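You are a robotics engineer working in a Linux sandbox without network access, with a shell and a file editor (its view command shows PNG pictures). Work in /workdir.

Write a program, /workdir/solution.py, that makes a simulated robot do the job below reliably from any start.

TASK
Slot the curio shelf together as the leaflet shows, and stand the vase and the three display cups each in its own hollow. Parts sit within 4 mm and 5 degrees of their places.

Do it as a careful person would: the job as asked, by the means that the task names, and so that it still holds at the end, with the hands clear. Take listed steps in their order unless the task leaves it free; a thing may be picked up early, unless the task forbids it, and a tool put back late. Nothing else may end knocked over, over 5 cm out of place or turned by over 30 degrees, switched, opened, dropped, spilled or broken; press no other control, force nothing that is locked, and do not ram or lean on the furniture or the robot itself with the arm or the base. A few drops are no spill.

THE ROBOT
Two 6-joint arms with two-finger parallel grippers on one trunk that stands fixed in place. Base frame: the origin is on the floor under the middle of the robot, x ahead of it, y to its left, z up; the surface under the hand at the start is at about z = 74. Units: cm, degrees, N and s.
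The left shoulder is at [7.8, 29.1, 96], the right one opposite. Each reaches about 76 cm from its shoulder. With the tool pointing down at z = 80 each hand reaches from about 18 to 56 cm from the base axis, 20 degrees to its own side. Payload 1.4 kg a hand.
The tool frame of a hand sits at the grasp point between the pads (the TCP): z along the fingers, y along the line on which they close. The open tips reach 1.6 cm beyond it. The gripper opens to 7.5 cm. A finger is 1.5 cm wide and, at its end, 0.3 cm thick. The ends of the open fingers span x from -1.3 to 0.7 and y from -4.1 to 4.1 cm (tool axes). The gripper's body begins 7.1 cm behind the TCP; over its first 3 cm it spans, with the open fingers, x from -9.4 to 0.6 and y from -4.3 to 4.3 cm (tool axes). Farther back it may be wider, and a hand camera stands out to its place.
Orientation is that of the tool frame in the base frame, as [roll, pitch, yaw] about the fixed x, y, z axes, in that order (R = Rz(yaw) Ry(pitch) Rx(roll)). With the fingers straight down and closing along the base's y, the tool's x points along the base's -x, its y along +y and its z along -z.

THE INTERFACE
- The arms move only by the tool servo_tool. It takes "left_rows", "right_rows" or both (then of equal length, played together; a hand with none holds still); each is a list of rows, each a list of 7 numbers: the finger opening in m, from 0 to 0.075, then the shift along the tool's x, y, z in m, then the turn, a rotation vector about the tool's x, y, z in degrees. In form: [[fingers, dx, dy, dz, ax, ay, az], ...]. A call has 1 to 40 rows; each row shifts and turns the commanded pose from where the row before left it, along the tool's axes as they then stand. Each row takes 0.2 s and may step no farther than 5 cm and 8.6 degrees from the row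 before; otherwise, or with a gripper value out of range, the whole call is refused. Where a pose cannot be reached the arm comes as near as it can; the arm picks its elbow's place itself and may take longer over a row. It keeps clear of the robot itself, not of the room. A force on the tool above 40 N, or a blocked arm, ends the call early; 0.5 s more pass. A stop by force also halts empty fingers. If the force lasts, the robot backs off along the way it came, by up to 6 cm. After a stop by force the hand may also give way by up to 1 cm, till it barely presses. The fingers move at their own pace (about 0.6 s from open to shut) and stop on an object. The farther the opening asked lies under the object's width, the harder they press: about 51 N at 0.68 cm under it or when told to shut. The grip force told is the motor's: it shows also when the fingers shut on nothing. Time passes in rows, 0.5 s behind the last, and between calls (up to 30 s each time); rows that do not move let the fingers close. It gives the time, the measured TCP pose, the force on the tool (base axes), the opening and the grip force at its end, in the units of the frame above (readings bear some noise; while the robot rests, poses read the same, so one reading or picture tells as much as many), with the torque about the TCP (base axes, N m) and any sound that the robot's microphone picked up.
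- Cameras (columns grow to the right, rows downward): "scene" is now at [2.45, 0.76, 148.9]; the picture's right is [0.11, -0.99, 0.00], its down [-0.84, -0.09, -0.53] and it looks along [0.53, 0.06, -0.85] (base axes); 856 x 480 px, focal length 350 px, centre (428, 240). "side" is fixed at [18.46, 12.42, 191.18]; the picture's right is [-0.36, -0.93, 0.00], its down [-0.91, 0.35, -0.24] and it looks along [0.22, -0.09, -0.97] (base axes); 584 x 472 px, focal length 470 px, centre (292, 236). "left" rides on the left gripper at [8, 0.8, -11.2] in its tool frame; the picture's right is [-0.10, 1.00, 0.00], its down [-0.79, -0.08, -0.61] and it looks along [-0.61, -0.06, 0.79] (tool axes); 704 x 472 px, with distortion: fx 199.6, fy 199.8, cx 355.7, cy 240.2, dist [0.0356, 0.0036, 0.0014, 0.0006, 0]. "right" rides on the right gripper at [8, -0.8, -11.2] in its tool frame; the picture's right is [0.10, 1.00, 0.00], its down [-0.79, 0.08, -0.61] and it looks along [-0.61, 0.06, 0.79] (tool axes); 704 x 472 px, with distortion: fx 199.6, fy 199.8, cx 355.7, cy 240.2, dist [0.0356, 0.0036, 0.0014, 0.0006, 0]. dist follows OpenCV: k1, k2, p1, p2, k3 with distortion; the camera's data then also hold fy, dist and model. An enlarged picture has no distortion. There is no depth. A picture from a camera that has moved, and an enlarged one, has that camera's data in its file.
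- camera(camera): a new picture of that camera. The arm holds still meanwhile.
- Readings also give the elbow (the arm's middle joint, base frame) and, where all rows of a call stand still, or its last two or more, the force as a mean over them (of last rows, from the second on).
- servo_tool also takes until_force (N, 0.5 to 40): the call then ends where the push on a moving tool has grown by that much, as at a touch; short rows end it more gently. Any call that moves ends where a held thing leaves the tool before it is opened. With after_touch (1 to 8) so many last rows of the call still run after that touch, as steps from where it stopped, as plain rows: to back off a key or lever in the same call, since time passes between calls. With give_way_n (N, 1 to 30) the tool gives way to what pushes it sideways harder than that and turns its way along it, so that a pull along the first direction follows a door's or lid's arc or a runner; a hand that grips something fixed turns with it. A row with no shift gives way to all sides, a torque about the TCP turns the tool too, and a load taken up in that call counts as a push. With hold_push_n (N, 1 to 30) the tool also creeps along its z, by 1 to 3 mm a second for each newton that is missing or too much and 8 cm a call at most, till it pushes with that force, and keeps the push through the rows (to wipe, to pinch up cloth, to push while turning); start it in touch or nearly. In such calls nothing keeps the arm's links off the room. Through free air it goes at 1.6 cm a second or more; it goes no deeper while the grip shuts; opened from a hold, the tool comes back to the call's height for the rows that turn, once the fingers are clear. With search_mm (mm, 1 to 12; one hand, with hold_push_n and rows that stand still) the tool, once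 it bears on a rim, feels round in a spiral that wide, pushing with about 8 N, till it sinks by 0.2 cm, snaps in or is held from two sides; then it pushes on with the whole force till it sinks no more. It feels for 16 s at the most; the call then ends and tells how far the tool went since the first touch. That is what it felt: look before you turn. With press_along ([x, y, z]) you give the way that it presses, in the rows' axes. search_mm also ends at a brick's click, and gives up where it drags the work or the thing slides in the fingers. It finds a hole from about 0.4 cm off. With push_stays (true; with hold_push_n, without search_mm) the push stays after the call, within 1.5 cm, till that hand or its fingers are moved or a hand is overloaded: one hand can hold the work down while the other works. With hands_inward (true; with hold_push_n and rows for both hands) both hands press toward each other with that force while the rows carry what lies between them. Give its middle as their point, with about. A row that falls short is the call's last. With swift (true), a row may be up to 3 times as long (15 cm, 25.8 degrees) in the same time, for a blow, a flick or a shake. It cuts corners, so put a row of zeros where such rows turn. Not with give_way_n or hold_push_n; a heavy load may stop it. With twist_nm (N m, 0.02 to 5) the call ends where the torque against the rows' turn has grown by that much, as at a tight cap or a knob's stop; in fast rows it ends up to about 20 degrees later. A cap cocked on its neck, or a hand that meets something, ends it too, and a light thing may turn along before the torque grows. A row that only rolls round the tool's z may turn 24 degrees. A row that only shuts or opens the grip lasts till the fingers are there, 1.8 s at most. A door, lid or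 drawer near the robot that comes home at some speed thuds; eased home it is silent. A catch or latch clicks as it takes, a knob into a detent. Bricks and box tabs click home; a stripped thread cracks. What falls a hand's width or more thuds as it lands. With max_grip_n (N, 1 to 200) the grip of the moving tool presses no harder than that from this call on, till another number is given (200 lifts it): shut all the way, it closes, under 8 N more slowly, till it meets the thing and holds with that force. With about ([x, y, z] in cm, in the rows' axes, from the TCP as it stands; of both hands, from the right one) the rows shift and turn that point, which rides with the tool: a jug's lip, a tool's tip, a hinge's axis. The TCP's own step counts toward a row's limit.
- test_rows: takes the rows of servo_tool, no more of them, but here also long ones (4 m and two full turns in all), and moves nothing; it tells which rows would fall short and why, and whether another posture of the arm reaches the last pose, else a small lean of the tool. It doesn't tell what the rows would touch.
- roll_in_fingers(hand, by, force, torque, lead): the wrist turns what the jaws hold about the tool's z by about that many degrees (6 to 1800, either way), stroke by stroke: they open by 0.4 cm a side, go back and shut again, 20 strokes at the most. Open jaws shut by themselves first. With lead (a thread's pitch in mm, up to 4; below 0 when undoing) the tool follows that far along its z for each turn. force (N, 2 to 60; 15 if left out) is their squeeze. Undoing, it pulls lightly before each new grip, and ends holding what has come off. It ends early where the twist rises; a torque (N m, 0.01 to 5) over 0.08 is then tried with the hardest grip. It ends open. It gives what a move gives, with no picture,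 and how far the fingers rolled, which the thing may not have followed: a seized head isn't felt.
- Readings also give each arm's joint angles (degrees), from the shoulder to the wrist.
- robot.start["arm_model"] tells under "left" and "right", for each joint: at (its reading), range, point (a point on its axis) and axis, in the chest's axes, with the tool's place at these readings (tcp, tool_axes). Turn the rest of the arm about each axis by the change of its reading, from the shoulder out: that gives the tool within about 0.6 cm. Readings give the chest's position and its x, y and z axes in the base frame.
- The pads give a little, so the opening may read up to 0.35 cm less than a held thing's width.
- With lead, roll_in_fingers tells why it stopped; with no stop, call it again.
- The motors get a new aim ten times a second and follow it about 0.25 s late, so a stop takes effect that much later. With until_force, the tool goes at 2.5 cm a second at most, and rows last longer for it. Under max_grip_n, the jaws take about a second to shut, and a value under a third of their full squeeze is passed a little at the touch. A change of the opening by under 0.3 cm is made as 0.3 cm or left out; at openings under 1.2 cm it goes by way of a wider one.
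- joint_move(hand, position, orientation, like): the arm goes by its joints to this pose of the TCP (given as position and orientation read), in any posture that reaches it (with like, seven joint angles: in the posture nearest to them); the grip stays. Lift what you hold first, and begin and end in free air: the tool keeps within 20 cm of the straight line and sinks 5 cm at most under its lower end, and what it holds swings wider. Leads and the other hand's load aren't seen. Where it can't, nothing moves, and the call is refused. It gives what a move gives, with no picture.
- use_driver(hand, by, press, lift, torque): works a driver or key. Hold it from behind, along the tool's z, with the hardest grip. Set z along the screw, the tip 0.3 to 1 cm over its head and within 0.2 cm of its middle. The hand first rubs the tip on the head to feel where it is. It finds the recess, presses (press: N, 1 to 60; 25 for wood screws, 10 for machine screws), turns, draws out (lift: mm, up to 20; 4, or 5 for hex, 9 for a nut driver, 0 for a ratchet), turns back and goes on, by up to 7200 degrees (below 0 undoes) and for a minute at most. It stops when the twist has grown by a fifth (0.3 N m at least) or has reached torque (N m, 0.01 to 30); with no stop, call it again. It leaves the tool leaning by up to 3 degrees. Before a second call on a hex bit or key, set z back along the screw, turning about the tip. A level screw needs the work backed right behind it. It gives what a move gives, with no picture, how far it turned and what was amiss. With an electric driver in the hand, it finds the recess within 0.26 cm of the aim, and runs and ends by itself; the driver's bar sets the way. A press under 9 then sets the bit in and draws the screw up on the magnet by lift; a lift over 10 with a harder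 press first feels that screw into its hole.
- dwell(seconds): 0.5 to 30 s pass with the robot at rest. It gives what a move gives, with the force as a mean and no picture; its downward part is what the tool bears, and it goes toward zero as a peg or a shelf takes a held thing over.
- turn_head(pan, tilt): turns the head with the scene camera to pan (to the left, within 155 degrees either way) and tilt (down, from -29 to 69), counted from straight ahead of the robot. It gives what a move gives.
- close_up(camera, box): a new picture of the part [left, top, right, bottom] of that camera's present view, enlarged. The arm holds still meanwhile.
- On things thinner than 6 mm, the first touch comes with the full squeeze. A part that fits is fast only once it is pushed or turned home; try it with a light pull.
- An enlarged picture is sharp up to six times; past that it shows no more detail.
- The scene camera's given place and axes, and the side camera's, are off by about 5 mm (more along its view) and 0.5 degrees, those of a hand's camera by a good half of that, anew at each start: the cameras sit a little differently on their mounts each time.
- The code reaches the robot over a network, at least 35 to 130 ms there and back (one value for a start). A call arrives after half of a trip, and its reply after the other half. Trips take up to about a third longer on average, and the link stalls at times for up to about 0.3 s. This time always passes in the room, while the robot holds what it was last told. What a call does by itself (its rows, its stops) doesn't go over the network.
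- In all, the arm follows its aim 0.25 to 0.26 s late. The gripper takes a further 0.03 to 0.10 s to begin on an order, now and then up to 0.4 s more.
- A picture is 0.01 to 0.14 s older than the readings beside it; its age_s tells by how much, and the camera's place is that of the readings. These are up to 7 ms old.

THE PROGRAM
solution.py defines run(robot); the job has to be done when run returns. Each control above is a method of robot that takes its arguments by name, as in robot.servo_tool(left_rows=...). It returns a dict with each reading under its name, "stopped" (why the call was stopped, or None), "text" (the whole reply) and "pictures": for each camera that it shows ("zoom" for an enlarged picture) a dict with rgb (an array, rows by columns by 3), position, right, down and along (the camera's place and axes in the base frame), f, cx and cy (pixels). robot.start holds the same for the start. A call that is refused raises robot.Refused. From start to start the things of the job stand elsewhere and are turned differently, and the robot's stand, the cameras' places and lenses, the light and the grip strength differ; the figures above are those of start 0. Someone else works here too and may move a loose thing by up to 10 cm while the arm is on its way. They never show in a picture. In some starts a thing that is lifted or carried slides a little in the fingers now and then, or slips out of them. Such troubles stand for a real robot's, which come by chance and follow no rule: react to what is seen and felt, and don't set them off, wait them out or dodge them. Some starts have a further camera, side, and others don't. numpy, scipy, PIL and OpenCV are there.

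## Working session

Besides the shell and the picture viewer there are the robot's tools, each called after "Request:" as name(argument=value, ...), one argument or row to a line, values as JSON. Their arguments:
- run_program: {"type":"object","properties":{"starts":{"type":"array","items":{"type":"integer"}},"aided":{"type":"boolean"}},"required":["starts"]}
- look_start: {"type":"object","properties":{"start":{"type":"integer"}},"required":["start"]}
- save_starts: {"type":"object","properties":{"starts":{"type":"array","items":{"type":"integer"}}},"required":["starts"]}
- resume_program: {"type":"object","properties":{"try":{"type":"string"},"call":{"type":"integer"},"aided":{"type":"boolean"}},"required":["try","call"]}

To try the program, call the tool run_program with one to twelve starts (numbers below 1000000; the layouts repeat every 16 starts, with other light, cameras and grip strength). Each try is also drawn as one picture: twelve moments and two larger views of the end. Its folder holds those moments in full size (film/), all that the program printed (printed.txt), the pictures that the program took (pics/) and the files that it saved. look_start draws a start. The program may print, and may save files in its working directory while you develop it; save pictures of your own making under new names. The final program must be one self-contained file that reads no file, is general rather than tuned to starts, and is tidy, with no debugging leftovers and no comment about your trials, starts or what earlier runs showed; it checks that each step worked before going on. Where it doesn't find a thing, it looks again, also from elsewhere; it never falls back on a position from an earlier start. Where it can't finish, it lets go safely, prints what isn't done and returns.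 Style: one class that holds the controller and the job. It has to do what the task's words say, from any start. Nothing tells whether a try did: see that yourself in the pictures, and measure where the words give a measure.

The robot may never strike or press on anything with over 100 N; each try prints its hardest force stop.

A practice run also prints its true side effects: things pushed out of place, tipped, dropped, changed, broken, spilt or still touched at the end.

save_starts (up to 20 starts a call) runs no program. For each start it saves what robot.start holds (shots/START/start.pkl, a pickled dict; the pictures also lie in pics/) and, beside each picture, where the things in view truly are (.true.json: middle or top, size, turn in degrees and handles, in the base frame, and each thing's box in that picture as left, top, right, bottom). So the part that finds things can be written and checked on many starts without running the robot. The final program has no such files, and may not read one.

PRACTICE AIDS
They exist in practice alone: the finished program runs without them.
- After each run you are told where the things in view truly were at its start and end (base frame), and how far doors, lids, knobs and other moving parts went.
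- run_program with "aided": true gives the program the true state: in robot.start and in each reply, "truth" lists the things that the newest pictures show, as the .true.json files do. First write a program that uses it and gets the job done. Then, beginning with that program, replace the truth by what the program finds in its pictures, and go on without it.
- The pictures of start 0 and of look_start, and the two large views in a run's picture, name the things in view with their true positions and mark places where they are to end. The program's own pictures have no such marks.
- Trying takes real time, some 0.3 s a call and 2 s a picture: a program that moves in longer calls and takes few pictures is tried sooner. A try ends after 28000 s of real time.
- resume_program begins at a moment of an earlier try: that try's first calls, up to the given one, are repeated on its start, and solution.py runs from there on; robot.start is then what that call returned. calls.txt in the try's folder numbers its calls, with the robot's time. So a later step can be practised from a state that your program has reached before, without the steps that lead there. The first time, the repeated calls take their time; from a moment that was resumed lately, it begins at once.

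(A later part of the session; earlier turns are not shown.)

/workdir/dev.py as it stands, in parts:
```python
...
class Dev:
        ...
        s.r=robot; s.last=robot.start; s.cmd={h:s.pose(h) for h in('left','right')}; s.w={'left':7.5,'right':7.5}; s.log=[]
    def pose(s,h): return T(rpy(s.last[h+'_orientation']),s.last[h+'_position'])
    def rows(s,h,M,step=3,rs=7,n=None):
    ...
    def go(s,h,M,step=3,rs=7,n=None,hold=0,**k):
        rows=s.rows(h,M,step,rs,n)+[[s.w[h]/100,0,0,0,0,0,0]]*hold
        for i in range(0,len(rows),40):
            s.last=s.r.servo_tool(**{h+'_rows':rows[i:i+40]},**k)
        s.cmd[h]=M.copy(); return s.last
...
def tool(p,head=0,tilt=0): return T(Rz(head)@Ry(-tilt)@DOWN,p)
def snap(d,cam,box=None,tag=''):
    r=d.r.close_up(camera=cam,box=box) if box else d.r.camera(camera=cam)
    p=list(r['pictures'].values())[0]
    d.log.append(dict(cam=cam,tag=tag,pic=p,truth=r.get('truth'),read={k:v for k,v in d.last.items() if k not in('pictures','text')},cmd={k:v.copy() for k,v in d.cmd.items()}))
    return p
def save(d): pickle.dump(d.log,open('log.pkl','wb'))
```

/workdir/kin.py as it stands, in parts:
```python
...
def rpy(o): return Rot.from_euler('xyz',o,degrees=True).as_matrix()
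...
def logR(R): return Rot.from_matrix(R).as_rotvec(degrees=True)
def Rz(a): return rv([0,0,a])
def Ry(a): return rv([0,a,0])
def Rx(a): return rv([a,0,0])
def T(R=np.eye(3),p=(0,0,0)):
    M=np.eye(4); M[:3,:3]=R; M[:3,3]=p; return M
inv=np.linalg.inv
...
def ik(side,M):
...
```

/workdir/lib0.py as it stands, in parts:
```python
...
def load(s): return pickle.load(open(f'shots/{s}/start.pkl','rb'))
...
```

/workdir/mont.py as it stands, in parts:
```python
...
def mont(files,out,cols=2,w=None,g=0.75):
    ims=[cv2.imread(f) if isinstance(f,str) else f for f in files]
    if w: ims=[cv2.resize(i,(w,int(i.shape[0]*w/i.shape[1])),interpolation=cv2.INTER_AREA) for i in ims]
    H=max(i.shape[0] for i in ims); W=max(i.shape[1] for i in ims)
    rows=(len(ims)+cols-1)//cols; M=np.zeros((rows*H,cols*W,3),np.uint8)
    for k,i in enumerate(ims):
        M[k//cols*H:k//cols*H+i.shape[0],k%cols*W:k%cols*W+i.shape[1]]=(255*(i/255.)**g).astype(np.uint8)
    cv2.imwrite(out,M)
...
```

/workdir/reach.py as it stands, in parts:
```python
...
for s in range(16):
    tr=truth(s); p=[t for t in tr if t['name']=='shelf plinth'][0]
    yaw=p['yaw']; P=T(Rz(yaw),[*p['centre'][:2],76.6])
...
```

```bash
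cd /workdir; cat > vis.py <<'E'
import numpy as np, cv2
from kin import *
X,Y,Z=np.eye(3)
def unit(v): return v/np.linalg.norm(v,axis=-1,keepdims=True)
def app(M,P): return P@M[:3,:3].T+M[:3,3]
def twist(v): return T(Rot.from_rotvec(v[3:]).as_matrix(),v[:3])
def untwist(M): return np.r_[M[:3,3],Rot.from_matrix(M[:3,:3]).as_rotvec()]
STEP=0.1
def line(a,b,n1,n2,w1=9,w2=9):
    a,b=np.array(a,float),np.array(b,float); L=np.linalg.norm(b-a); n=max(1,int((L-0.2)/STEP))
    t=(np.arange(n)+.5)/n*(L-0.2)/L+0.1/L
    return np.c_[a+t[:,None]*(b-a),np.tile(np.r_[(b-a)/L,n1,n2,w1,w2],(n,1))]
def ring(c,r,u,v,n):
    a=np.arange(0,2*np.pi,STEP/r)[:,None]
    return np.c_[c+r*(np.cos(a)*u+np.sin(a)*v),np.cos(a)*v-np.sin(a)*u,np.tile(np.r_[n,n,9,9],(len(a),1))]
def loop(x,hx,hy,z,n):
    c=[(x-hx,-hy,z),(x+hx,-hy,z),(x+hx,hy,z),(x-hx,hy,z)]
    return [line(c[i],c[(i+1)%4],n,n) for i in range(4)]
def box_edges(h):
    out=[];E=np.eye(3);h=np.array(h)
    for k in range(3):
        i,j=(k+1)%3,(k+2)%3
        for si in(-1,1):
            for sj in(-1,1):
                c=si*h[i]*E[i]+sj*h[j]*E[j]
                out.append(line(c-h[k]*E[k],c+h[k]*E[k],si*E[i],sj*E[j],2*h[j],2*h[i]))
    return out
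def slab(size,slots=(),hollow=None,dia=3.5,through=True):
    h=np.array(size)/2; e=box_edges(h)
    for x in slots:
        e+=loop(x,.65,1.65,h[2],Z)
        if through: e+=loop(x,.65,1.65,-h[2],-Z)
    if hollow is not None: e.append(ring(np.array([hollow,0,h[2]]),dia/2,X,Y,Z))
    return dict(edges=np.vstack(e),boxes=[(np.zeros(3),h)],half=h)
def upright(body,holes,TX=.4,TY=1.3,TZ=.8):
    e=[];b=body/2
    for sx in(-1,1):
        for z in holes: e.append(ring(np.array([sx*.6,0,z]),1.0,Y,Z,sx*X))
        for sy in(-1,1):
            e.append(line((sx*.6,sy*2.9,-b),(sx*.6,sy*2.9,b),sx*X,sy*Y,5.8,1.2))
    for sz in(-1,1):
        z0,z1,z2=sz*b,sz*(b+TZ),sz*(b+1.4)
        nx=unit(np.array([1.4-TZ,0,sz*(.6-TX)])); ny=unit(np.array([0,1.4-TZ,sz*(1.6-TY)]))
        for s in(-1,1):
            e.append(line((-.6,s*2.9,z0),(.6,s*2.9,z0),s*Y,sz*Z,body,1.3))
            e.append(line((s*TX,-TY,z2),(s*TX,TY,z2),nx*[s,1,1],sz*Z,.6,.8))
            e.append(line((-TX,s*TY,z2),(TX,s*TY,z2),ny*[1,s,1],sz*Z,.6,2.6))
            for sx in(-1,1):
                e.append(line((sx*.6,s*1.6,z0),(sx*.6,s*2.9,z0),sx*X,sz*Z,body,1.2))
                e.append(line((sx*.6,s*1.6,z0),(sx*.6,s*1.6,z1),sx*X,s*Y,3.2,1.2))
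                e.append(line((sx*.6,s*1.6,z1),(sx*TX,s*TY,z2),nx*[sx,1,1],ny*[1,s,1],3,1))
    return dict(edges=np.vstack(e),boxes=[(np.zeros(3),np.array([.6,2.9,b])),(np.zeros(3),np.array([.6,1.6,b+TZ])),(np.zeros(3),np.array([TX,TY,b+1.4]))],half=np.array([.6,2.9,b+1.4]))
SH={'plinth':slab((33,11,2.6),(-13.5,.5,13.5),7,4,False),'medium':slab((18,5.8,1.2),(-7,1,7),-3.3),
    'long':slab((23,5.8,1.2),(-9.5,-5.2,4.8,9.5),-.2),'short':slab((15,5.8,1.2),(-5,5),0),
    'rack':slab((18,17,2),through=False),'post':upright(6,(0,)),'tall':upright(13.2,(-3.3,3.3))}
def view(p):
    im=cv2.GaussianBlur(p['rgb'].astype(np.float32),(0,0),1.0)
    sc=1/(cv2.blur(im.mean(2),(7,7))+25)[...,None]
    C=np.c_[p['right'],p['down'],p['along']]; u,_,w=np.linalg.svd(C)
    return dict(rgb=p['rgb'],C=T(u@w,p['position']),f=p['f'],c=np.array([p['cx'],p['cy']])-.5,size=np.array(im.shape[1::-1]),
        gx=cv2.Sobel(im,-1,1,0,scale=1/8)*sc,gy=cv2.Sobel(im,-1,0,1,scale=1/8)*sc)
def pix(v,Pc): return v['c']+v['f']*Pc[...,:2]/Pc[...,2:]
def blocked(eye,P,boxes,grow=-0.03):
    out=np.zeros(len(P),bool)
    for M,h in boxes:
        Mi=inv(M); o=app(Mi,eye); d=app(Mi,P)-o; d[np.abs(d)<1e-9]=1e-9
        a,b=(-(h+grow)-o)/d,(h+grow-o)/d
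        lo,hi=np.minimum(a,b).max(1),np.maximum(a,b).min(1)
        out|=(lo<hi)&(lo<1)&(hi>0)
    return out
def boxes_of(parts): return [(p['T']@T(p=c),h) for p in parts for c,h in SH[p['kind']]['boxes']]
def samples(v,C,part,boxes,gap=5):
    E=SH[part['kind']]['edges']; M=inv(C)@part['T']; eye=inv(M)[:3,3]
    d=eye-E[:,:3]; dist=np.linalg.norm(d,axis=1); d/=dist[:,None]
    c1,c2=(E[:,6:9]*d).sum(1),(E[:,9:12]*d).sum(1)
    Pc=app(M,E[:,:3]); Pc[:,2]=np.maximum(Pc[:,2],1e-3); uv=pix(v,Pc)
    k=v['f']/Pc[:,2]
    ok=((c1>0)|(c2>0))&(Pc[:,2]>2)&(uv>4).all(1)&(uv<v['size']-5).all(1)
    ok&=~((c1>0)&(c2>0)&(np.minimum(c1*E[:,12],c2*E[:,13])*k<3))
    ln=np.linalg.norm(pix(v,Pc+STEP*E[:,3:6]@M[:3,:3].T)-uv,axis=1)*ok
    idx=np.nonzero(np.diff(np.floor(np.cumsum(np.minimum(ln/gap,1))),prepend=0)>0)[0]
    E=E[idx]; sil=((c1>0)!=(c2>0))[idx]
    keep=~blocked(C[:3,3],app(part['T'],E[:,:3]),boxes)
    return E[keep,:3],E[keep,3:6],sil[keep]
def normals(v,M,P,D):
    Pc=app(M,P); uv=pix(v,Pc); t=unit(pix(v,Pc+0.01*D@M[:3,:3].T)-uv)
    return Pc,uv,np.c_[-t[:,1],t[:,0]]
def profile(v,uv,n,reach):
    s=np.arange(-reach-1,reach+2,dtype=np.float32); t=np.c_[n[:,1],-n[:,0]]; gx=gy=0
    for o in(-2,0,2):
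        q=((uv+o*t)[:,None]+s[:,None]*n[:,None]).astype(np.float32)
        gx=gx+cv2.remap(v['gx'],q,None,cv2.INTER_LINEAR)/3; gy=gy+cv2.remap(v['gy'],q,None,cv2.INTER_LINEAR)/3
    nx,ny=n[:,0,None,None],n[:,1,None,None]
    g=np.linalg.norm(gx*nx+gy*ny,axis=2); o=np.linalg.norm(gx*ny-gy*nx,axis=2)
    a,b,c=g[:,:-2],g[:,1:-1],g[:,2:]
    st=np.where((b>a)&(b>=c),np.maximum(b-2*o[:,1:-1],0),0)
    off=s[1:-1]+np.clip(0.5*(a-c)/np.minimum(a-2*b+c,-1e-9),-.5,.5)
    w=np.clip((st-0.012)/0.04,0,1)
    k=np.argsort(-st,axis=1)[:,:4]
    return np.take_along_axis(off,k,1),np.take_along_axis(w,k,1)
def refine(views,parts,free,cam_sigma=None,reaches=(8,4,2),extra=(),cam=None):
    """free: list of (part, sigma6). Returns camera correction (applied on the right of each view's C)."""
    n=6*len(free)+6; cam=np.eye(4) if cam is None else cam; cam0=cam.copy()
    T0=[p['T'].copy() for p,_ in free]
    info=np.concatenate([1/np.square(s) for _,s in free]+[np.full(6,1e12) if cam_sigma is None else 1/np.square(cam_sigma)])
    for reach in reaches:
        boxes=boxes_of(parts)+list(extra); obs=[]
        for v in views:
            C=v['C']@cam
            for i,(p,_) in enumerate(free):
                P,D,sil=samples(v,C,p,boxes)
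                if len(P)<3: continue
                _,uv,nr=normals(v,inv(C)@p['T'],P,D); off,w=profile(v,uv,nr,reach)
                obs.append((v,i,P,nr,(uv*nr).sum(1)[:,None]+off,w))
        for scale in (reach*.6,reach*.45,reach*.35):
            scale=max(scale,.8)
            H=np.diag(info); g=-info*np.concatenate([untwist(inv(t)@p['T']) for t,(p,_) in zip(T0,free)]+[untwist(inv(cam0)@cam)])
            hit=np.zeros((len(free),2))
            for v,i,P,nr,pos,w in obs:
                M=inv(v['C']@cam)@free[i][0]['T']; Pc=app(M,P)
                r=pos-(pix(v,Pc)*nr).sum(1)[:,None]; ww=w/(1+(r/scale)**2)**2
                k=ww.argmax(1); a=np.arange(len(k)); hit[i]+=((w>.15)&(np.abs(r)<1.3)).any(1).sum(),len(k); r,ww=r[a,k],ww[a,k]
                gc=v['f']/Pc[:,2:]*np.c_[nr,-(nr*Pc[:,:2]).sum(1)/Pc[:,2]]; gp=gc@M[:3,:3]
                J=np.c_[gp,np.cross(P,gp),-gc,-np.cross(Pc,gc)]; ix=np.r_[6*i:6*i+6,n-6:n]
                ww=ww/(scale*2)**2
                H[np.ix_(ix,ix)]+=J.T@(J*ww[:,None]); g[ix]+=J.T@(ww*r)
            d=np.linalg.solve(H,g)
            for i,(p,_) in enumerate(free): p['T']=p['T']@twist(d[6*i:6*i+6])
            cam=cam@twist(d[-6:])
    for (p,_),h in zip(free,hit): p['hit']=h
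    return cam,np.linalg.inv(H)
def edge_map(v):
    if 'dt' not in v:
        gx,gy=v['gx'],v['gy']; a,b,c=(gx*gx).sum(2),(gx*gy).sum(2),(gy*gy).sum(2)
        a,b,c=[cv2.GaussianBlur(k,(0,0),.8) for k in(a,b,c)]
        m=np.sqrt(np.hypot(a-c,2*b)); th=0.5*np.arctan2(2*b,a-c)
        e=cv2.Canny((m*np.cos(th)*4000).astype(np.int16),(m*np.sin(th)*4000).astype(np.int16),80,140,L2gradient=True)>0
        v['dt']=np.stack([cv2.distanceTransform((~(e&(np.cos(2*(th-k*np.pi/12))>np.cos(np.radians(2*16))))).astype(np.uint8),cv2.DIST_L2,3) for k in range(12)])
    return v['dt']
def search(v,C,parts,boxes,pivot,sigma,rng,count=1500,keep=4):
    """rigid shifts (in the frame pivot) of parts that best fit edges"""
    dt=edge_map(v); Ps=[];Ds=[];Ci=inv(C); pv=inv(pivot)
    for p in parts:
        P,D,_=samples(v,C,p,boxes); M=pv@p['T']; Ps.append(app(M,P)); Ds.append(D@M[:3,:3].T)
    P,D=np.vstack(Ps),np.vstack(Ds)
    if len(P)<10: return []
    k=np.linspace(0,len(P)-1,min(len(P),220)).astype(int); P,D=P[k],D[k]; A=Ci@pivot
    _,uv0,nr=normals(v,A,P,D); bins=np.round(np.arctan2(nr[:,1],nr[:,0])/np.pi*12).astype(int)%12
    def score(H,tol):
        R=A[:3,:3]@Rot.from_rotvec(H[:,3:]).as_matrix(); Pc=P@R.transpose(0,2,1)+app(A,H[:,:3])[:,None]
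        uv=np.clip(np.round(pix(v,Pc)),0,v['size']-1).astype(int)
        return (1/(1+(dt[bins,uv[...,1],uv[...,0]]/tol)**2)).mean(1)-0.004*((H/sigma)**2).sum(1)
    H=rng.normal(size=(count*2,6))*sigma; H[0]=0
    spread=np.median(np.linalg.norm(pix(v,app(A,P[::10]+H[:50,None,:3]+np.cross(H[:50,None,3:],P[::10])))-uv0[::10],axis=2))
    tol=max(2.,spread/4); step=0.4
    H=H[np.argsort(-score(H,tol))[:30]]
    for it in range(7):
        G=H[:,None]+rng.normal(size=(len(H),count//len(H),6))*sigma*step; G[:,0]=H
        s=score(G.reshape(-1,6),tol).reshape(len(H),-1); H=G[np.arange(len(H)),s.argmax(1)]; s=s.max(1)
        o=np.argsort(-s)[:max(keep,int(len(H)*.7))]; H,s=H[o],s[o]; step*=.68; tol=max(1.5,tol*.75)
    return [(pivot@twist(h)@pv,k) for h,k in zip(H[:keep],s)]
def draw(v,C,parts,extra=(),z=1):
    im=np.ascontiguousarray((255*(v['rgb']/255.)**.7).astype(np.uint8)[:,:,::-1]); boxes=boxes_of(parts)+list(extra)
    if z!=1: im=cv2.resize(im,None,fx=z,fy=z,interpolation=cv2.INTER_CUBIC)
    for p in parts:
        P,D,_=samples(v,C,p,boxes)
        for u in pix(v,app(inv(C)@p['T'],P)):
            u=(u+.5)*z-.5; cv2.circle(im,(int(u[0]*16),int(u[1]*16)),12,(0,255,0),-1,cv2.LINE_AA,4)
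    return im
NAMES={'shelf plinth':'plinth','medium shelf board':'medium','long shelf board':'long','short shelf board':'short','short upright':'post','tall upright':'tall'}
def from_truth(tr):
    parts=[dict(kind=NAMES[t['name']],T=T(Rz(t['yaw']),t['centre'])) for t in tr if t['name'] in NAMES]
    u=[p for p in parts if p['kind'] in('post','tall')]; c=np.mean([p['T'][:3,3] for p in u],0); c[2]=75
    return parts+[dict(kind='rack',T=T(u[0]['T'][:3,:3],c))]
E
cat > t1.py <<'E'
from vis import *; import pickle,sys,time; from mont import mont
np.set_printoptions(precision=2,suppress=True,linewidth=170)
rng=np.random.default_rng(0); D=np.radians(1)
L=pickle.load(open(sys.argv[1]+'/log.pkl','rb'))
parts=from_truth(L[0]['truth']); ims=[]
vs=[view(l['pic']) for l in L[1:4]]
t=time.time()
S=search(vs[2],vs[2]['C'],parts,boxes_of(parts),T(p=[45,0,75]),np.array([1,1,1,.01,.01,.01]),rng)
cam=inv(vs[2]['C'])@inv(S[0][0])@vs[2]['C']
cam,cov=refine(vs,parts,[(p,np.array([.04,.04,1e-3,1e-4,1e-4,.3*D])) for p in parts],np.array([1,1,1,.02,.02,.02]),cam=cam,reaches=(8,4,2,2))
print('scene',untwist(cam)*[1,1,1,57.3,57.3,57.3],[p['hit'] for p in parts],time.time()-t)
ims=[draw(v,v['C']@cam,parts) for v in vs[:2]]
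out=[]
for l in L[4:]:
    if l['cam']=='scene' or 'dist' in l['pic']: continue
    h=l['cam']; v=view(l['pic']); H=T(rpy(l['read'][h+'_orientation']),l['read'][h+'_position']); t=time.time()
    S=search(v,v['C'],parts,boxes_of(parts),H,np.array([.7,.7,.7,3*D,3*D,3*D]),rng)
    cam=inv(v['C'])@inv(S[0][0])@v['C']
    cam,cov=refine([v],parts,[(p,np.full(6,1e-4)) for p in parts],np.array([1,1,1,.05,.05,.05]),cam=cam,reaches=(6,3,2,2))
    Ht=v['C']@cam@inv(v['C'])@H; hit=sum(p['hit'] for p in parts)
    q=ik(h,H)[0]; qt=ik(h,Ht)[0]
    print(h[0],'q',np.round(q).astype(int),'dp',Ht[:3,3]-H[:3,3],'dr',logR(Ht[:3,:3]@H[:3,:3].T),'dq',qt-q,'%.2f %.2f %.1fs'%(S[0][1],hit[0]/hit[1],time.time()-t))
    out.append((h,H,Ht,l['cmd'][h])); ims.append(draw(v,v['C']@cam,parts))
pickle.dump(out,open(sys.argv[1]+'/cal.pkl','wb'))
mont([ims[i] for i in(0,1,3,5,13,18)],'v/a.png',g=1)
E
python3 t1.py runs/004_start0; python3 t1.py runs/004_start13
```

```text
scene [-0.81 -0.01  1.04 -0.09 -0.3  -0.12] [array([700., 891.]), array([132., 158.]), array([ 94., 115.]), array([69., 90.]), array([129., 144.]), array([111., 140.]), array([113., 149.]), array([282., 291.]), array([585., 600.]), array([246., 265.]), array([378., 455.])] 0.5936453342437744
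r q [60 32 70 59 95 15] dp [ 0.14 -0.6  -0.8 ] dr [-2.11 -0.22 -1.53] dq [-0.02  0.72  0.45  0.65  1.66  1.04] 0.74 0.76 0.3s
r q [60 34 82 44 95 16] dp [ 0.28 -0.62 -0.75] dr [-2.2  -0.07 -1.62] dq [-0.21  1.27 -0.58  1.28  1.54  0.96] 0.71 0.78 0.3s
r q [ 62  34  95  13 101  14] dp [ 0.39 -0.6  -0.96] dr [-1.9   0.48 -1.56] dq [-0.41  1.43 -0.89  1.48  1.08  0.63] 0.79 0.78 0.3s
r q [ 62  42  89  11 115  28] dp [ 0.6  -0.6  -0.87] dr [-1.7   0.37 -1.29] dq [-0.67  1.59 -1.35  1.53  0.76  0.23] 0.81 0.82 0.3s
r q [58 34 89 14 92  2] dp [-0.04 -0.38 -1.13] dr [-2.09  0.76 -1.29] dq [ 0.17  1.46 -0.84  1.59  1.33  0.77] 0.80 0.85 0.3s
r q [65 37 72 40 86 -8] dp [ 0.19 -0.75 -0.93] dr [-2.39 -0.03 -1.7 ] dq [-0.07  0.82  0.09  1.19  1.71  0.92] 0.79 0.86 0.3s
r q [ 69  42  72  55  85 -25] dp [ 0.28 -1.05 -0.72] dr [-2.32 -0.69 -1.43] dq [-0.27  0.24  1.28  0.35  1.66  0.89] 0.80 0.87 0.3s
r q [68 43 72 57 97 52] dp [ 0.27 -0.53 -0.69] dr [-2.3  -0.63 -1.03] dq [-0.03  1.37 -0.87  1.52  1.56  0.82] 0.65 0.71 0.3s
r q [68 43 73 64 99 92] dp [ 0.56 -0.62 -0.75] dr [-2.15 -0.81 -0.95] dq [-0.36  1.26 -0.53  1.05  1.58  0.59] 0.51 0.54 0.3s
r q [61 37 82 44 96 15] dp [ 0.04 -0.55 -0.8 ] dr [-2.43 -0.14 -1.24] dq [ 0.14  1.44 -0.7   1.42  1.64  0.97] 0.67 0.73 0.3s
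l q [ 22  10  99  52  86 -12] dp [-0.    0.04  0.23] dr [ 2.58 -0.26 -0.72] dq [ 1.17  0.59 -1.31  1.48  2.5  -0.36] 0.67 0.70 0.3s
l q [ 22  14 111  35  86 -12] dp [0.05 0.07 0.25] dr [ 2.46 -0.25 -0.77] dq [ 1.    0.4  -1.22  1.54  2.31 -0.6 ] 0.67 0.69 0.4s
l q [ 22  14 125   2  82 -12] dp [-0.07 -0.01  0.11] dr [ 2.54 -0.22 -0.57] dq [ 1.08  0.05 -0.96  1.8   2.22 -1.12] 0.77 0.80 0.3s
l q [ 23  20 125 -10  95   5] dp [-0.08  0.2   0.19] dr [ 2.28  0.11 -0.28] dq [ 0.57 -0.23 -0.75  1.85  1.69 -1.22] 0.75 0.84 0.3s
l q [ 17  15 114  12  71 -21] dp [-0.16 -0.1   0.01] dr [ 2.6  -0.12 -0.32] dq [ 1.2   0.04 -0.88  1.79  2.51 -0.96] 0.74 0.86 0.3s
l q [ 25  15 103  45  65 -56] dp [0.01 0.16 0.08] dr [ 2.65 -0.99 -0.74] dq [ 1.05  0.07 -0.71  1.08  2.79 -0.54] 0.75 0.77 0.3s
l q [ 34  15 114  45  81 -60] dp [0.09 0.08 0.16] dr [ 2.23 -1.05 -1.05] dq [ 1.09  0.26 -0.59  0.74  2.43 -0.2 ] 0.65 0.69 0.3s
l q [ 32  16 114  40  94  25] dp [0.06 0.07 0.13] dr [ 1.84 -0.55 -1.6 ] dq [ 0.84  0.34 -0.79  0.87  1.69 -1.07] 0.69 0.72 0.3s
l q [ 31  16 114  45  99  64] dp [0.07 0.17 0.1 ] dr [ 1.6  -0.65 -1.61] dq [ 0.59  0.06 -0.4   0.4   1.59 -1.22] 0.77 0.79 0.3s
l q [ 22  16 113  34  86 -12] dp [-0.04 -0.06  0.17] dr [ 2.5  -0.16 -1.18] dq [ 1.28  0.49 -1.15  1.51  2.3  -0.59] 0.65 0.65 0.3s
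scene [ 0.12  0.59  0.42 -0.25 -0.22 -0.04] [array([604., 765.]), array([125., 142.]), array([138., 156.]), array([71., 81.]), array([155., 176.]), array([130., 146.]), array([109., 139.]), array([277., 285.]), array([723., 734.]), array([310., 316.]), array([346., 438.])] 0.5381619930267334
r q [53 27 78 56 92  6] dp [ 0.7  -1.31 -0.62] dr [-3.6   0.89  1.03] dq [-1.27  1.98 -1.94  3.28  0.7  -2.64] 0.72 0.76 0.3s
r q [54 30 89 40 92  6] dp [ 0.71 -1.32 -0.73] dr [-3.63  0.51  0.97] dq [-1.15  1.86 -1.64  2.89  0.99 -2.59] 0.67 0.74 0.3s
r q [ 55  30 102   8  94   6] dp [ 0.89 -1.35 -1.17] dr [-4.13  0.55  0.59] dq [-1.42  1.98 -1.93  3.42  0.3  -2.79] 0.71 0.84 0.3s
r q [ 56  37  98   4 109  20] dp [ 0.84 -1.37 -1.23] dr [-4.33  0.68  0.7 ] dq [-1.36  1.94 -1.69  2.72  0.19 -2.96] 0.74 0.84 0.3s
r q [51 30 94 13 85 -5] dp [ 0.61 -1.03 -1.46] dr [-4.04  0.5   0.73] dq [-0.82  2.34 -2.12  3.41  0.62 -2.6 ] 0.81 0.89 0.3s
r q [ 59  31  82  38  81 -16] dp [ 1.09 -1.37 -0.95] dr [-3.89 -0.03  0.75] dq [-1.42  2.04 -2.15  3.82  0.83 -2.91] 0.73 0.83 0.3s
r q [ 64  36  84  50  84 -33] dp [ 1.3  -1.44 -0.44] dr [-3.47  0.04  1.13] dq [-1.77  1.77 -1.86  3.49  1.09 -3.13] 0.71 0.85 0.3s
r q [62 36 84 51 96 42] dp [ 0.55 -1.36 -0.52] dr [-3.61  0.37  1.63] dq [-0.92  1.42 -1.14  2.74  1.05 -2.73] 0.60 0.67 0.3s
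r q [61 36 84 57 99 83] dp [ 0.41 -1.06 -0.49] dr [-3.52  0.62  1.6 ] dq [-0.7   1.88 -1.98  3.08  1.13 -2.35] 0.51 0.56 0.3s
r q [54 32 89 40 93  6] dp [ 0.54 -1.29 -0.85] dr [-3.66  0.35  1.26] dq [-0.87  1.76 -1.1   2.35  1.2  -2.59] 0.67 0.71 0.3s
l q [ 31   8 102  52  85 -15] dp [ 0.28  1.28 -0.29] dr [0.06 4.91 2.38] dq [-3.32  3.14 -3.39  4.61 -2.49 -0.26] 0.67 0.74 0.3s
l q [ 31  13 114  34  85 -16] dp [ 0.36  1.28 -0.34] dr [0.01 4.91 2.17] dq [-3.32  3.13 -3.69  4.9  -2.6  -0.39] 0.64 0.68 0.3s
l q [ 30  12 128   1  79 -15] dp [ 0.38  1.16 -0.84] dr [-0.19  5.52  0.88] dq [-3.25  3.11 -3.87  5.62 -3.62 -0.33] 0.76 0.85 0.4s
l q [ 32  19 128 -12  93   3] dp [ 0.54  1.4  -1.04] dr [-0.37  5.17  0.87] dq [-3.55  2.39 -3.36  5.26 -3.95 -0.06] 0.74 0.84 0.4s
l q [ 25  13 116  12  69 -24] dp [ 0.34  1.   -0.87] dr [-0.29  6.01  0.99] dq [-2.65  3.68 -4.52  6.09 -3.16  0.29] 0.76 0.85 0.3s
l q [ 34  14 106  46  64 -60] dp [ 0.39  1.25 -0.23] dr [1.12 5.56 2.35] dq [-2.95  3.64 -4.4   6.16 -2.1  -0.21] 0.67 0.80 0.3s
l q [ 43  14 117  45  81 -63] dp [ 0.45  1.41 -0.14] dr [1.68 4.69 2.97] dq [-3.58  3.06 -3.5   5.17 -1.85 -0.57] 0.68 0.77 0.4s
l q [ 40  14 118  39  93  22] dp [ 0.46  1.48 -0.07] dr [0.81 4.25 2.25] dq [-3.78  2.18 -2.43  4.03 -2.2  -1.26] 0.55 0.59 0.3s
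l q [ 39  14 118  43  98  60] dp [ 0.39  1.52 -0.06] dr [0.78 3.91 2.46] dq [-3.65  1.79 -1.95  3.59 -1.83 -1.1 ] 0.54 0.68 0.3s
l q [ 31  14 116  33  85 -15] dp [ 0.23  1.14 -0.36] dr [0.05 4.94 2.09] dq [-3.09  3.14 -3.54  4.78 -2.54 -0.35] 0.60 0.68 0.3s
```

View /workdir/v/a.png

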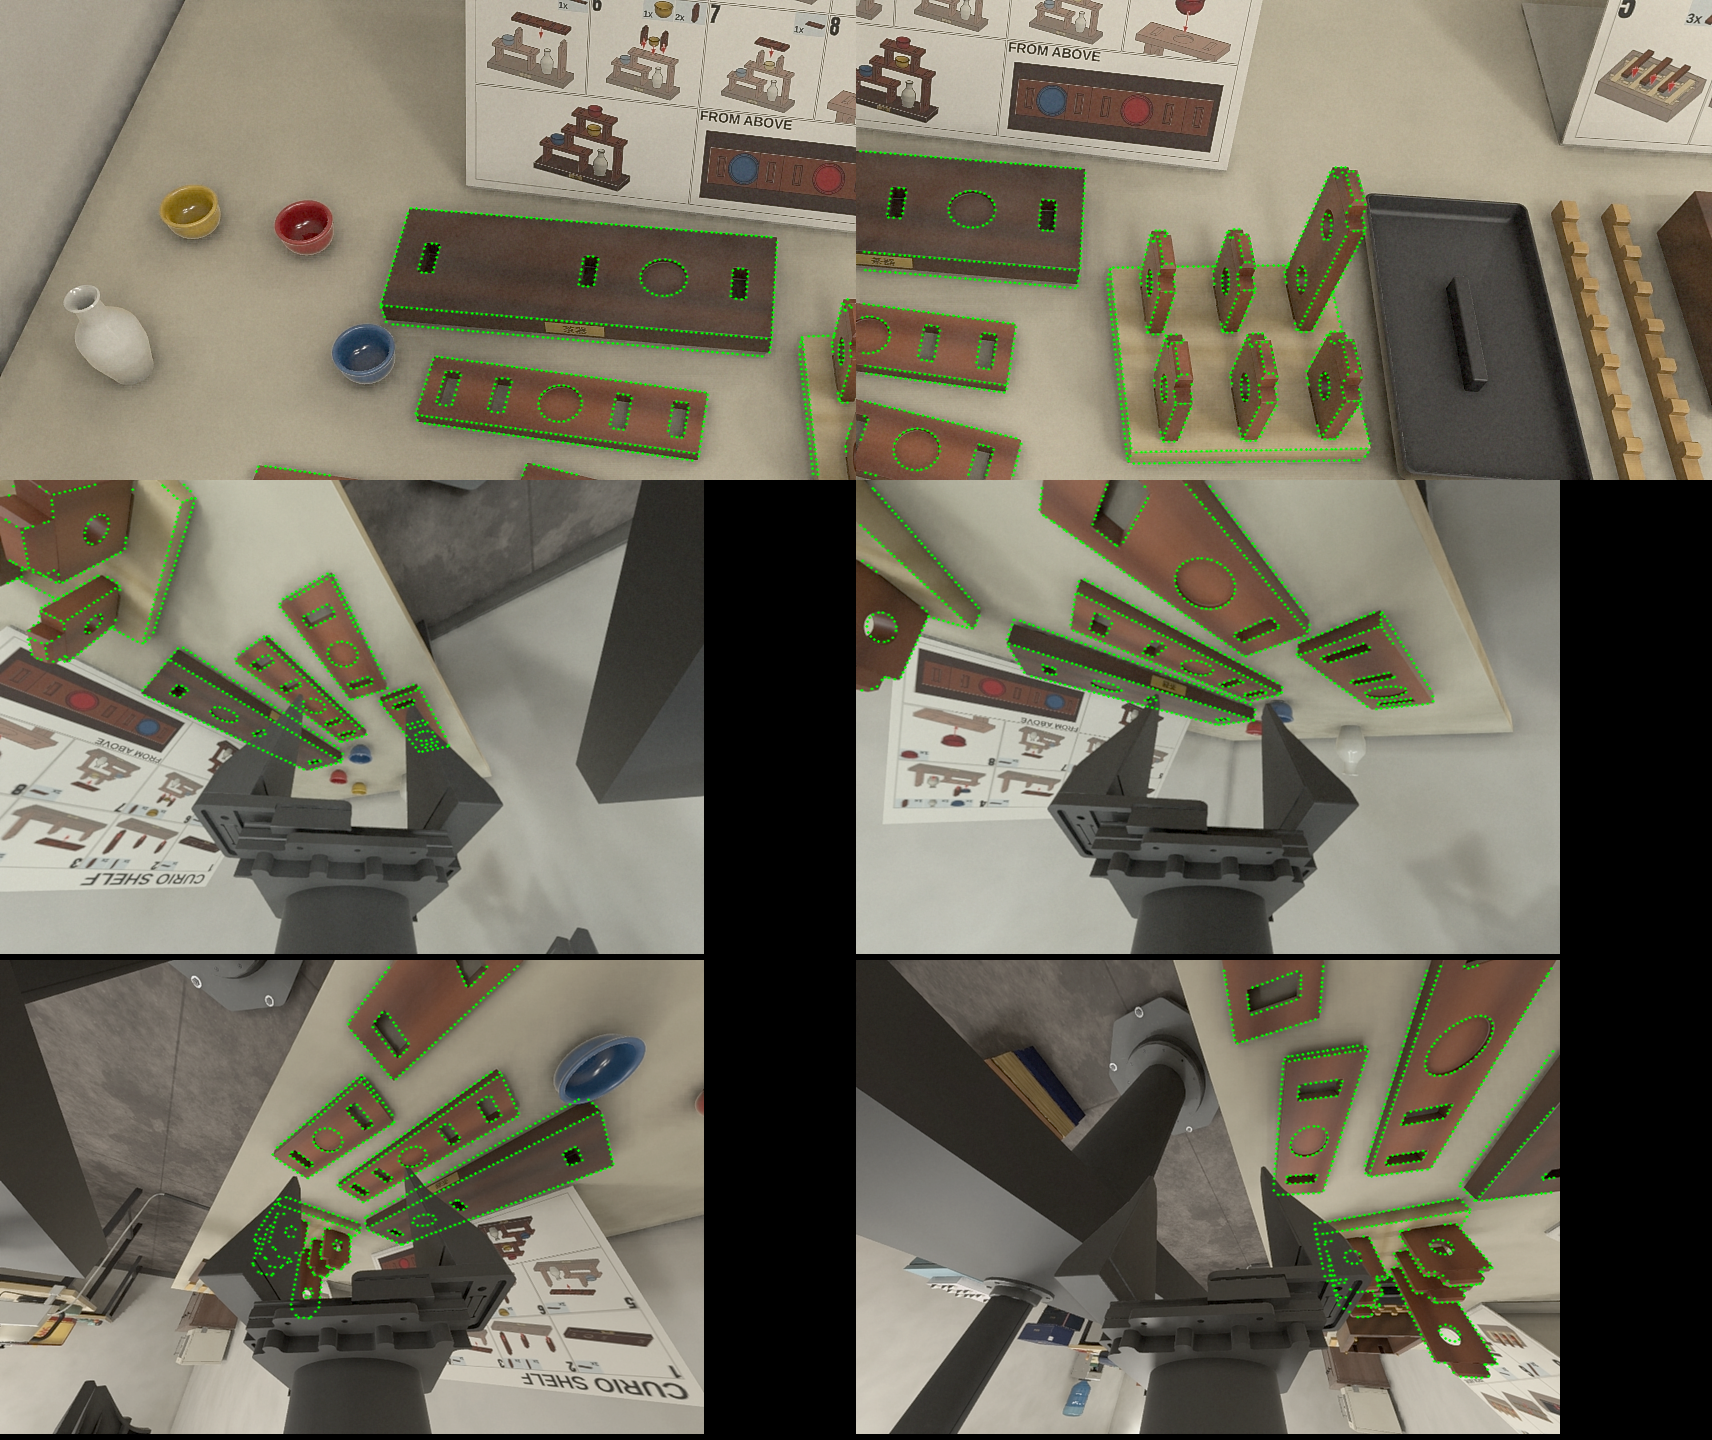

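```bash
cd /workdir; cat >> kin.py <<'E'
def fk(side,q,links=False):
    s=1 if side=='left' else -1
    A=T(Rz(-s*q[0]),[6,30*s,96.]); S=A@T(Ry(q[1]),[2,0,0]); E=S@T(Ry(q[2]),[0,0,26.4])
    b=np.radians(13.76); F=E@T(Ry(q[3]),[-25.22*np.sin(b),0,25.22*np.cos(b)])
    W=F@T(Rx(-s*(q[4]-90)),[0,0,7.4]); M=W@T(Rz(-s*q[5]))@T(p=[4.32,0,16.68])
    return (M,S,E,F,W) if links else M
E
python3 -c "
from kin import *; import pickle
np.set_printoptions(precision=2,suppress=True,linewidth=170)
for r in ('13',):
  for h,H,Ht,C in pickle.load(open('runs/004_start%s/cal.pkl'%r,'rb')):
    q=ik(h,H)[0]
    print(h[0],np.abs(fk(h,q)-H).max().round(5),ik(h,C)[0]-q)
"
cat > solution.py <<'E'
import sys; sys.path.insert(0,'/workdir')
from dev import *
def run(robot):
    d=Dev(robot)
    park={'left':tool([24,48,104],36,0),'right':tool([24,-48,104],-36,0)}
    for h in park:
        M=d.cmd[h].copy(); M[2,3]=103; d.go(h,M); d.go(h,park[h],hold=2)
    r=robot.turn_head(pan=5,tilt=58)
    snap(d,'scene')
    for b in ([240,120,490,260],[400,140,650,280],[280,200,530,340]): snap(d,'scene',b)
    tr={t['name']:t['centre'] for t in robot.start['truth']}
    P=np.array(tr['shelf plinth']); P[2]=0
    h='right'; M=tool(P+[-10,-8,86],30,40); d.go(h,tool(P+[-14,-12,98],30,20)); d.go(h,M,hold=3); q0=ik(h,M)[0]
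    for j in range(6):
        amp=[1.5,2,2,3,3,3][j]
        for a in list(np.linspace(0,1,6))+list(np.linspace(1,-1,13)[1:])+list(np.linspace(-1,0,6)[1:]):
            q=q0.copy(); q[j]+=a*amp; d.go(h,fk(h,q),hold=1)
            snap(d,h,[0,0,704,472],tag=j)
    save(d)
E
```

```text
r 0.0 [-16.98  17.82 -30.81  12.25   0.59  -0.01]
r 0.0 [-17.08  13.47 -22.14   9.44   0.57   0.15]
r 0.0 [-16.99  10.69 -19.13   8.33   0.85   0.15]
r 0.0 [-17.04  11.75 -22.57  10.05   0.88   0.93]
r 0.0 [-17.2   10.64 -22.57  10.     0.19   0.29]
r 0.0 [-17.64  16.04 -28.08  12.61  -0.54  -0.38]
r 0.0 [-18.11  14.79 -25.22  12.74   0.33  -1.24]
r 0.0 [-18.49  14.37 -25.32  12.82   0.39   0.44]
r 0.0 [-18.4   14.08 -25.42  12.52   0.45   0.2 ]
r 0.0 [-17.53  11.03 -22.03   9.24  -0.39  -0.  ]
l 0.0 [-13.25  15.71 -21.92   4.7    0.67   3.57]
l 0.0 [-13.25  13.68 -19.17   5.58   0.59   3.7 ]
l 0.0 [-13.03  11.31 -17.55   5.11   2.37   4.48]
l 0.0 [-13.16  11.5  -20.18   7.95   3.5    3.54]
l 0.0 [-12.79  11.51 -19.94   5.63   2.46   3.69]
l 0.0 [-13.62  14.52 -22.39   6.01   0.69   3.58]
l 0.0 [-14.92  13.1  -20.32   6.22   0.5    1.91]
l 0.0 [-14.94  13.4  -20.81   7.6    0.94   3.62]
l 0.0 [-14.77  13.11 -20.66   8.44   0.59   3.81]
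l 0.0 [-13.47  12.64 -21.03   6.     0.5    3.54]
```

Request:
run_program(
  starts=[13],
  aided=true,
)

```text
start 13: the program ran to its end; ended at 165 s after 287 calls; force stops 0; side effects: none; picture: runs/005_start13/film.png
truly, at the start (base frame, cm): shelf plinth middle [59.8, 11.2, 75.3], turned -91.0 degrees; short upright middle [42.1, -12.1, 79.0], turned -84.0 degrees; short upright middle [42.7, -18.1, 79.0], turned -84.0 degrees; short upright middle [43.4, -24.0, 79.0], turned -84.0 degrees; short upright middle [51.6, -11.1, 79.0], turned -84.0 degrees; short upright middle [52.3, -17.1, 79.0], turned -84.0 degrees; tall upright middle [52.9, -23.0, 82.6], turned -84.0 degrees; medium shelf board middle [35.8, 25.6, 74.6], turned -94.0 degrees; display cup middle [49.8, 28.2, 75.5], turned -87.0 degrees; long shelf board middle [47.1, 11.4, 74.6], turned -94.0 degrees; display cup middle [63.9, 47.4, 75.5], turned 11.0 degrees; short shelf board middle [37.3, 6.6, 74.6], turned -100.0 degrees; display cup middle [62.9, 36.6, 75.5], turned -169.0 degrees; bud vase middle [48.1, 48.1, 78.8], turned -41.0 degrees; notched bearer middle [51.5, -47.2, 75.0], turned 0.0 degrees; notched bearer middle [51.5, -51.5, 75.0], turned 0.0 degrees
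truly, at the end (base frame, cm): shelf plinth middle [59.8, 11.2, 75.3], turned -91.0 degrees; short upright middle [42.1, -12.1, 79.0], turned -84.0 degrees; short upright middle [42.7, -18.1, 79.0], turned -84.0 degrees; short upright middle [43.4, -24.0, 79.0], turned -84.0 degrees; short upright middle [51.6, -11.1, 79.0], turned -84.0 degrees; short upright middle [52.3, -17.1, 79.0], turned -84.0 degrees; tall upright middle [52.9, -23.0, 82.6], turned -84.0 degrees; medium shelf board middle [35.8, 25.6, 74.6], turned -94.0 degrees; display cup middle [49.8, 28.2, 75.5], turned -87.0 degrees; long shelf board middle [47.1, 11.4, 74.6], turned -94.0 degrees; display cup middle [63.9, 47.4, 75.5], turned 11.0 degrees; short shelf board middle [37.3, 6.6, 74.6], turned -100.0 degrees; display cup middle [62.9, 36.6, 75.5], turned -169.0 degrees; bud vase middle [48.1, 48.1, 78.8], turned -41.0 degrees; slotted block middle [47.5, -17.6, 75.0], turned -84.0 degrees; leaflet middle [78.8, 2.1, 87.3], turned -94.0 degrees
```

```bash
cd /workdir; python3 -c "
from kin import *; import pickle
np.set_printoptions(precision=2,suppress=True,linewidth=170)
L=pickle.load(open('runs/005_start13/log.pkl','rb'))
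for l in L[0:1]+L[4:6]:
    print({k:v for k,v in l['read'].items() if k!='truth' and not k.startswith('left')}); print(l['cmd']['right'][:3,3],ik('right',l['cmd']['right']))
print([t for t in L[-1]['truth'] if t['name']=='leaflet'])
"; head -8 runs/005_start13/calls.txt
```

```text
{'stopped': None, 'time': 4.8, 'right_position': [25.65, -46.4, 102.93], 'right_orientation': [-179.7, -0.5, 163.2], 'right_wrist_force': [-2.9, 2.4, -3.8], 'right_moment': [-0.09, 0.02, 0.04], 'right_width': 7.51, 'right_gripper_force': 0.0, 'right_joint angles': [-36.3, 6.7, 0.0, 86.3, 87.4, 90.4, -19.4], 'right_elbow': [10.08, -33.01, 122.21], 'right hand out of reach, approached as far as the arm can': 'row 4 (row 4: joint 4 at its end (1 is at the shoulder); short by 0.9 cm and 6.0 degrees)', "right joints allow a turn about the tool's z of": [140.0, -100.0], 'chest position': [-0.02, -0.0, 95.99], 'chest axes': [[1.0, 0.0, 0.0], [0.0, 1.0, 0.0], [0.0, 0.0, 1.0]], 'head pan, tilt': [15.6, 62.7]}
[ 24. -48. 104.] (array([-43.7 ,   6.97,  83.32,  89.71,  90.  ,  -7.7 ]), np.float64(9.216012834937452))
{'stopped': None, 'time': 14.0, 'right_position': [34.9, 10.13, 85.85], 'right_orientation': [179.0, 40.5, -133.1], 'right_wrist_force': [0.3, 0.9, 3.2], 'right_mean force': [1.14, 0.36, 2.48], 'right_moment': [-0.02, 0.07, -0.04], 'right_width': 7.51, 'right_gripper_force': 0.0, 'right_joint angles': [55.2, 29.6, 0.0, 102.5, 7.6, 94.4, 6.3], 'right_elbow': [14.6, -17.71, 119.01], "right joints allow a turn about the tool's z of": [110.0, -120.0], 'chest position': [-0.02, -0.0, 95.99], 'chest axes': [[1.0, 0.0, 0.0], [0.0, 1.0, 0.0], [0.0, 0.0, 1.0]], 'head pan, tilt': [5.0, 58.1]}
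[49.8  3.2 86. ] (array([38.27, 40.75, 83.31, 16.23, 95.31,  6.36]), np.float64(9.213445778639908))
{'stopped': None, 'time': 15.1, 'right_position': [34.64, 10.34, 85.88], 'right_orientation': [179.2, 40.5, -132.7], 'right_wrist_force': [0.8, -0.2, 2.1], 'right_moment': [-0.02, 0.05, 0.01], 'right_width': 7.51, 'right_gripper_force': 0.0, 'right_joint angles': [55.6, 29.6, 0.0, 102.5, 7.6, 94.6, 6.3], 'right_elbow': [14.51, -17.6, 119.0], "right joints allow a turn about the tool's z of": [110.0, -120.0], 'chest position': [-0.02, -0.0, 95.99], 'chest axes': [[1.0, 0.0, 0.0], [0.0, 1.0, 0.0], [0.0, 0.0, 1.0]], 'head pan, tilt': [5.0, 58.1]}
[49.63  3.43 86.  ] (array([38.57, 40.75, 83.31, 16.23, 95.31,  6.36]), np.float64(9.213445778639908))
[{'name': 'leaflet', 'centre': [78.8, 2.1, 87.3], 'size': [42.0, 19.3, 26.5], 'yaw': -94.0, 'tilt': 0, 'foot_top_z': [74.0, 100.5]}]
1 0.8 s servo_tool
2 2.2 s servo_tool
3 3.4 s servo_tool
4 4.8 s servo_tool
5 6.0 s turn_head
6 6.1 s camera
7 6.2 s close_up
8 6.3 s close_up
```

```bash
cd /workdir; cat > t2.py <<'E'
from vis import *; import pickle,sys,time; from mont import mont
np.set_printoptions(precision=2,suppress=True,linewidth=170)
rng=np.random.default_rng(0); D=np.radians(1)
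L=pickle.load(open(sys.argv[1]+'/log.pkl','rb'))
parts=from_truth(L[0]['truth'])
vs=[view(l['pic']) for l in L[1:4]]
S=search(vs[2],vs[2]['C'],parts,boxes_of(parts),T(p=[45,0,75]),np.array([1,1,1,.01,.01,.01]),rng)
cam=inv(vs[2]['C'])@inv(S[0][0])@vs[2]['C']
cam,cov=refine(vs,parts,[(p,np.array([.04,.04,1e-3,1e-4,1e-4,.3*D])) for p in parts],np.array([1,1,1,.02,.02,.02]),cam=cam,reaches=(8,4,2,2))
out=[];cam=None
for l in L[4:]:
    h=l['cam']; v=view(l['pic']); H=T(rpy(l['read'][h+'_orientation']),l['read'][h+'_position'])
    if cam is None:
        S=search(v,v['C'],parts,boxes_of(parts),H,np.array([.7,.7,.7,3*D,3*D,3*D]),rng)
        cam=inv(v['C'])@inv(S[0][0])@v['C']
    cam,cov=refine([v],parts,[(p,np.full(6,1e-4)) for p in parts],np.array([1,1,1,.05,.05,.05]),cam=cam,reaches=(6,3,2,2))
    Ht=v['C']@cam@inv(v['C'])@H
    out.append(np.r_[l['tag'],ik(h,l['cmd'][h])[0],ik(h,H)[0],ik(h,Ht)[0],np.delete(l['read'][h+'_joint angles'],2)])
out=np.array(out); np.save('sweep.npy',out)
for j in range(6):
    o=out[out[:,0]==j]; z=o[0]
    print('joint',j+1)
    for k,n in((1,'cmd '),(7,'ikrd'),(19,'jrd '),(13,'true')): print(' ',n,' '.join('%5.2f'%a for a in o[:,k+j]-z[k+j]))
E
python3 t2.py runs/005_start13
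```

```text
joint 1
  cmd   0.00  0.30  0.60  0.90  1.20  1.50  1.25  1.00  0.75  0.50  0.25  0.00 -0.25 -0.50 -0.75 -1.00 -1.25 -1.50 -1.20 -0.90 -0.60 -0.30  0.00
  ikrd  0.00  0.46  0.72  1.08  1.49  1.89  1.85  1.69  1.57  1.52  1.12  0.92  0.58  0.32  0.01 -0.23 -0.56 -0.84 -0.76 -0.67 -0.48 -0.28  0.19
  jrd   0.00  0.40  0.60  1.10  1.50  1.80  1.80  1.70  1.50  1.50  1.10  0.90  0.50  0.30 -0.10 -0.30 -0.60 -0.90 -0.80 -0.70 -0.50 -0.30  0.10
  true  0.00  0.46  0.68  1.06  1.47  1.87  1.86  1.85  1.88  1.88  1.47  1.30  0.95  0.73  0.38  0.15 -0.18 -0.45 -0.42 -0.47 -0.47 -0.32  0.18
joint 2
  cmd   0.00  0.40  0.80  1.20  1.60  2.00  1.67  1.33  1.00  0.67  0.33  0.00 -0.33 -0.67 -1.00 -1.33 -1.67 -2.00 -1.60 -1.20 -0.80 -0.40  0.00
  ikrd  0.00  0.14  0.32  1.01  1.37  1.82  1.81  1.80  1.78  1.73  1.73  1.65  1.64  1.50  1.39  1.11  0.49  0.08  0.08  0.14  0.19  0.21  0.18
  jrd   0.00  0.10  0.40  1.00  1.30  1.80  1.80  1.70  1.70  1.70  1.70  1.60  1.60  1.50  1.40  1.10  0.50  0.10  0.10  0.10  0.10  0.20  0.20
  true  0.00  0.18  0.38  1.07  1.43  1.91  1.88  1.92  1.94  1.89  1.91  1.87  1.87  1.75  1.65  1.37  0.74  0.32  0.29  0.29  0.33  0.32  0.27
joint 3
  cmd   0.00  0.40  0.80  1.20  1.60  2.00  1.67  1.33  1.00  0.67  0.33  0.00 -0.33 -0.67 -1.00 -1.33 -1.67 -2.00 -1.60 -1.20 -0.80 -0.40  0.00
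  ikrd  0.00 -0.03  0.31  0.66  0.76  0.87  0.99  0.97  1.06  1.05  0.99  0.76  0.65  0.43  0.02 -0.05 -0.75 -0.69 -0.72 -0.72 -0.67 -0.76 -0.55
  jrd   0.00  0.10  0.50  0.80  0.80  1.00  1.20  1.20  1.20  1.20  1.10  0.90  0.80  0.60  0.00  0.00 -0.60 -0.70 -0.70 -0.70 -0.70 -0.60 -0.40
  true  0.00 -0.03  0.28  0.67  0.80  0.86  1.01  1.06  1.16  1.16  1.09  0.86  0.74  0.56  0.06 -0.02 -0.75 -0.72 -0.71 -0.74 -0.69 -0.79 -0.52
joint 4
  cmd   0.00  0.60  1.20  1.80  2.40  3.00  2.50  2.00  1.50  1.00  0.50  0.00 -0.50 -1.00 -1.50 -2.00 -2.50 -3.00 -2.40 -1.80 -1.20 -0.60  0.00
  ikrd  0.00  0.13  0.25  0.69  1.70  2.23  2.38  2.35  2.34  2.09  1.78  1.35  1.04  0.65 -0.05 -0.73 -1.42 -2.12 -2.01 -1.99 -1.79 -1.56 -0.30
  jrd   0.00  0.30  0.30  0.80  1.80  2.30  2.30  2.30  2.30  2.00  1.80  1.40  1.10  0.70  0.00 -0.80 -1.30 -2.00 -2.00 -2.00 -1.70 -1.50 -0.30
  true  0.00  0.19  0.29  0.66  1.60  1.99  2.20  2.19  2.11  1.96  1.63  1.34  1.00  0.67 -0.01 -0.72 -1.43 -2.10 -2.00 -1.98 -1.85 -1.63 -0.41
joint 5
  cmd   0.00  0.60  1.20  1.80  2.40  3.00  2.50  2.00  1.50  1.00  0.50  0.00 -0.50 -1.00 -1.50 -2.00 -2.50 -3.00 -2.40 -1.80 -1.20 -0.60  0.00
  ikrd  0.00 -0.05  0.18  1.34  1.60  2.49  2.34  2.38  2.28  1.54  0.71  0.71 -0.16 -0.34 -0.98 -1.66 -1.83 -2.56 -2.59 -2.50 -2.20 -1.06 -0.75
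  jrd   0.00  0.10  0.30  1.50  1.70  2.50  2.50  2.50  2.40  1.70  0.80  0.80 -0.10 -0.20 -0.90 -1.60 -1.70 -2.50 -2.50 -2.40 -2.00 -1.00 -0.70
  true  0.00 -0.07  0.14  1.25  1.54  2.39  2.31  2.39  2.35  1.64  0.83  0.84 -0.01 -0.15 -0.82 -1.51 -1.64 -2.37 -2.46 -2.46 -2.23 -1.09 -0.80
joint 6
  cmd   0.00  0.60  1.20  1.80  2.40  3.00  2.50  2.00  1.50  1.00  0.50  0.00 -0.50 -1.00 -1.50 -2.00 -2.50 -3.00 -2.40 -1.80 -1.20 -0.60  0.00
  ikrd  0.00  0.06  0.37  0.95  1.47  2.19  2.18  2.09  1.80  1.58  1.04  0.57  0.08 -0.46 -0.95 -1.44 -1.90 -2.50 -2.45 -2.36 -1.86 -1.35 -0.77
  jrd   0.00  0.00  0.40  1.00  1.50  2.20  2.20  2.20  1.80  1.60  1.10  0.60  0.00 -0.50 -0.90 -1.40 -1.80 -2.40 -2.40 -2.30 -1.90 -1.30 -0.80
  true  0.00  0.03  0.34  0.94  1.43  2.17  2.17  2.15  1.87  1.65  1.13  0.66  0.14 -0.38 -0.92 -1.41 -1.82 -2.47 -2.45 -2.42 -1.93 -1.43 -0.83
```

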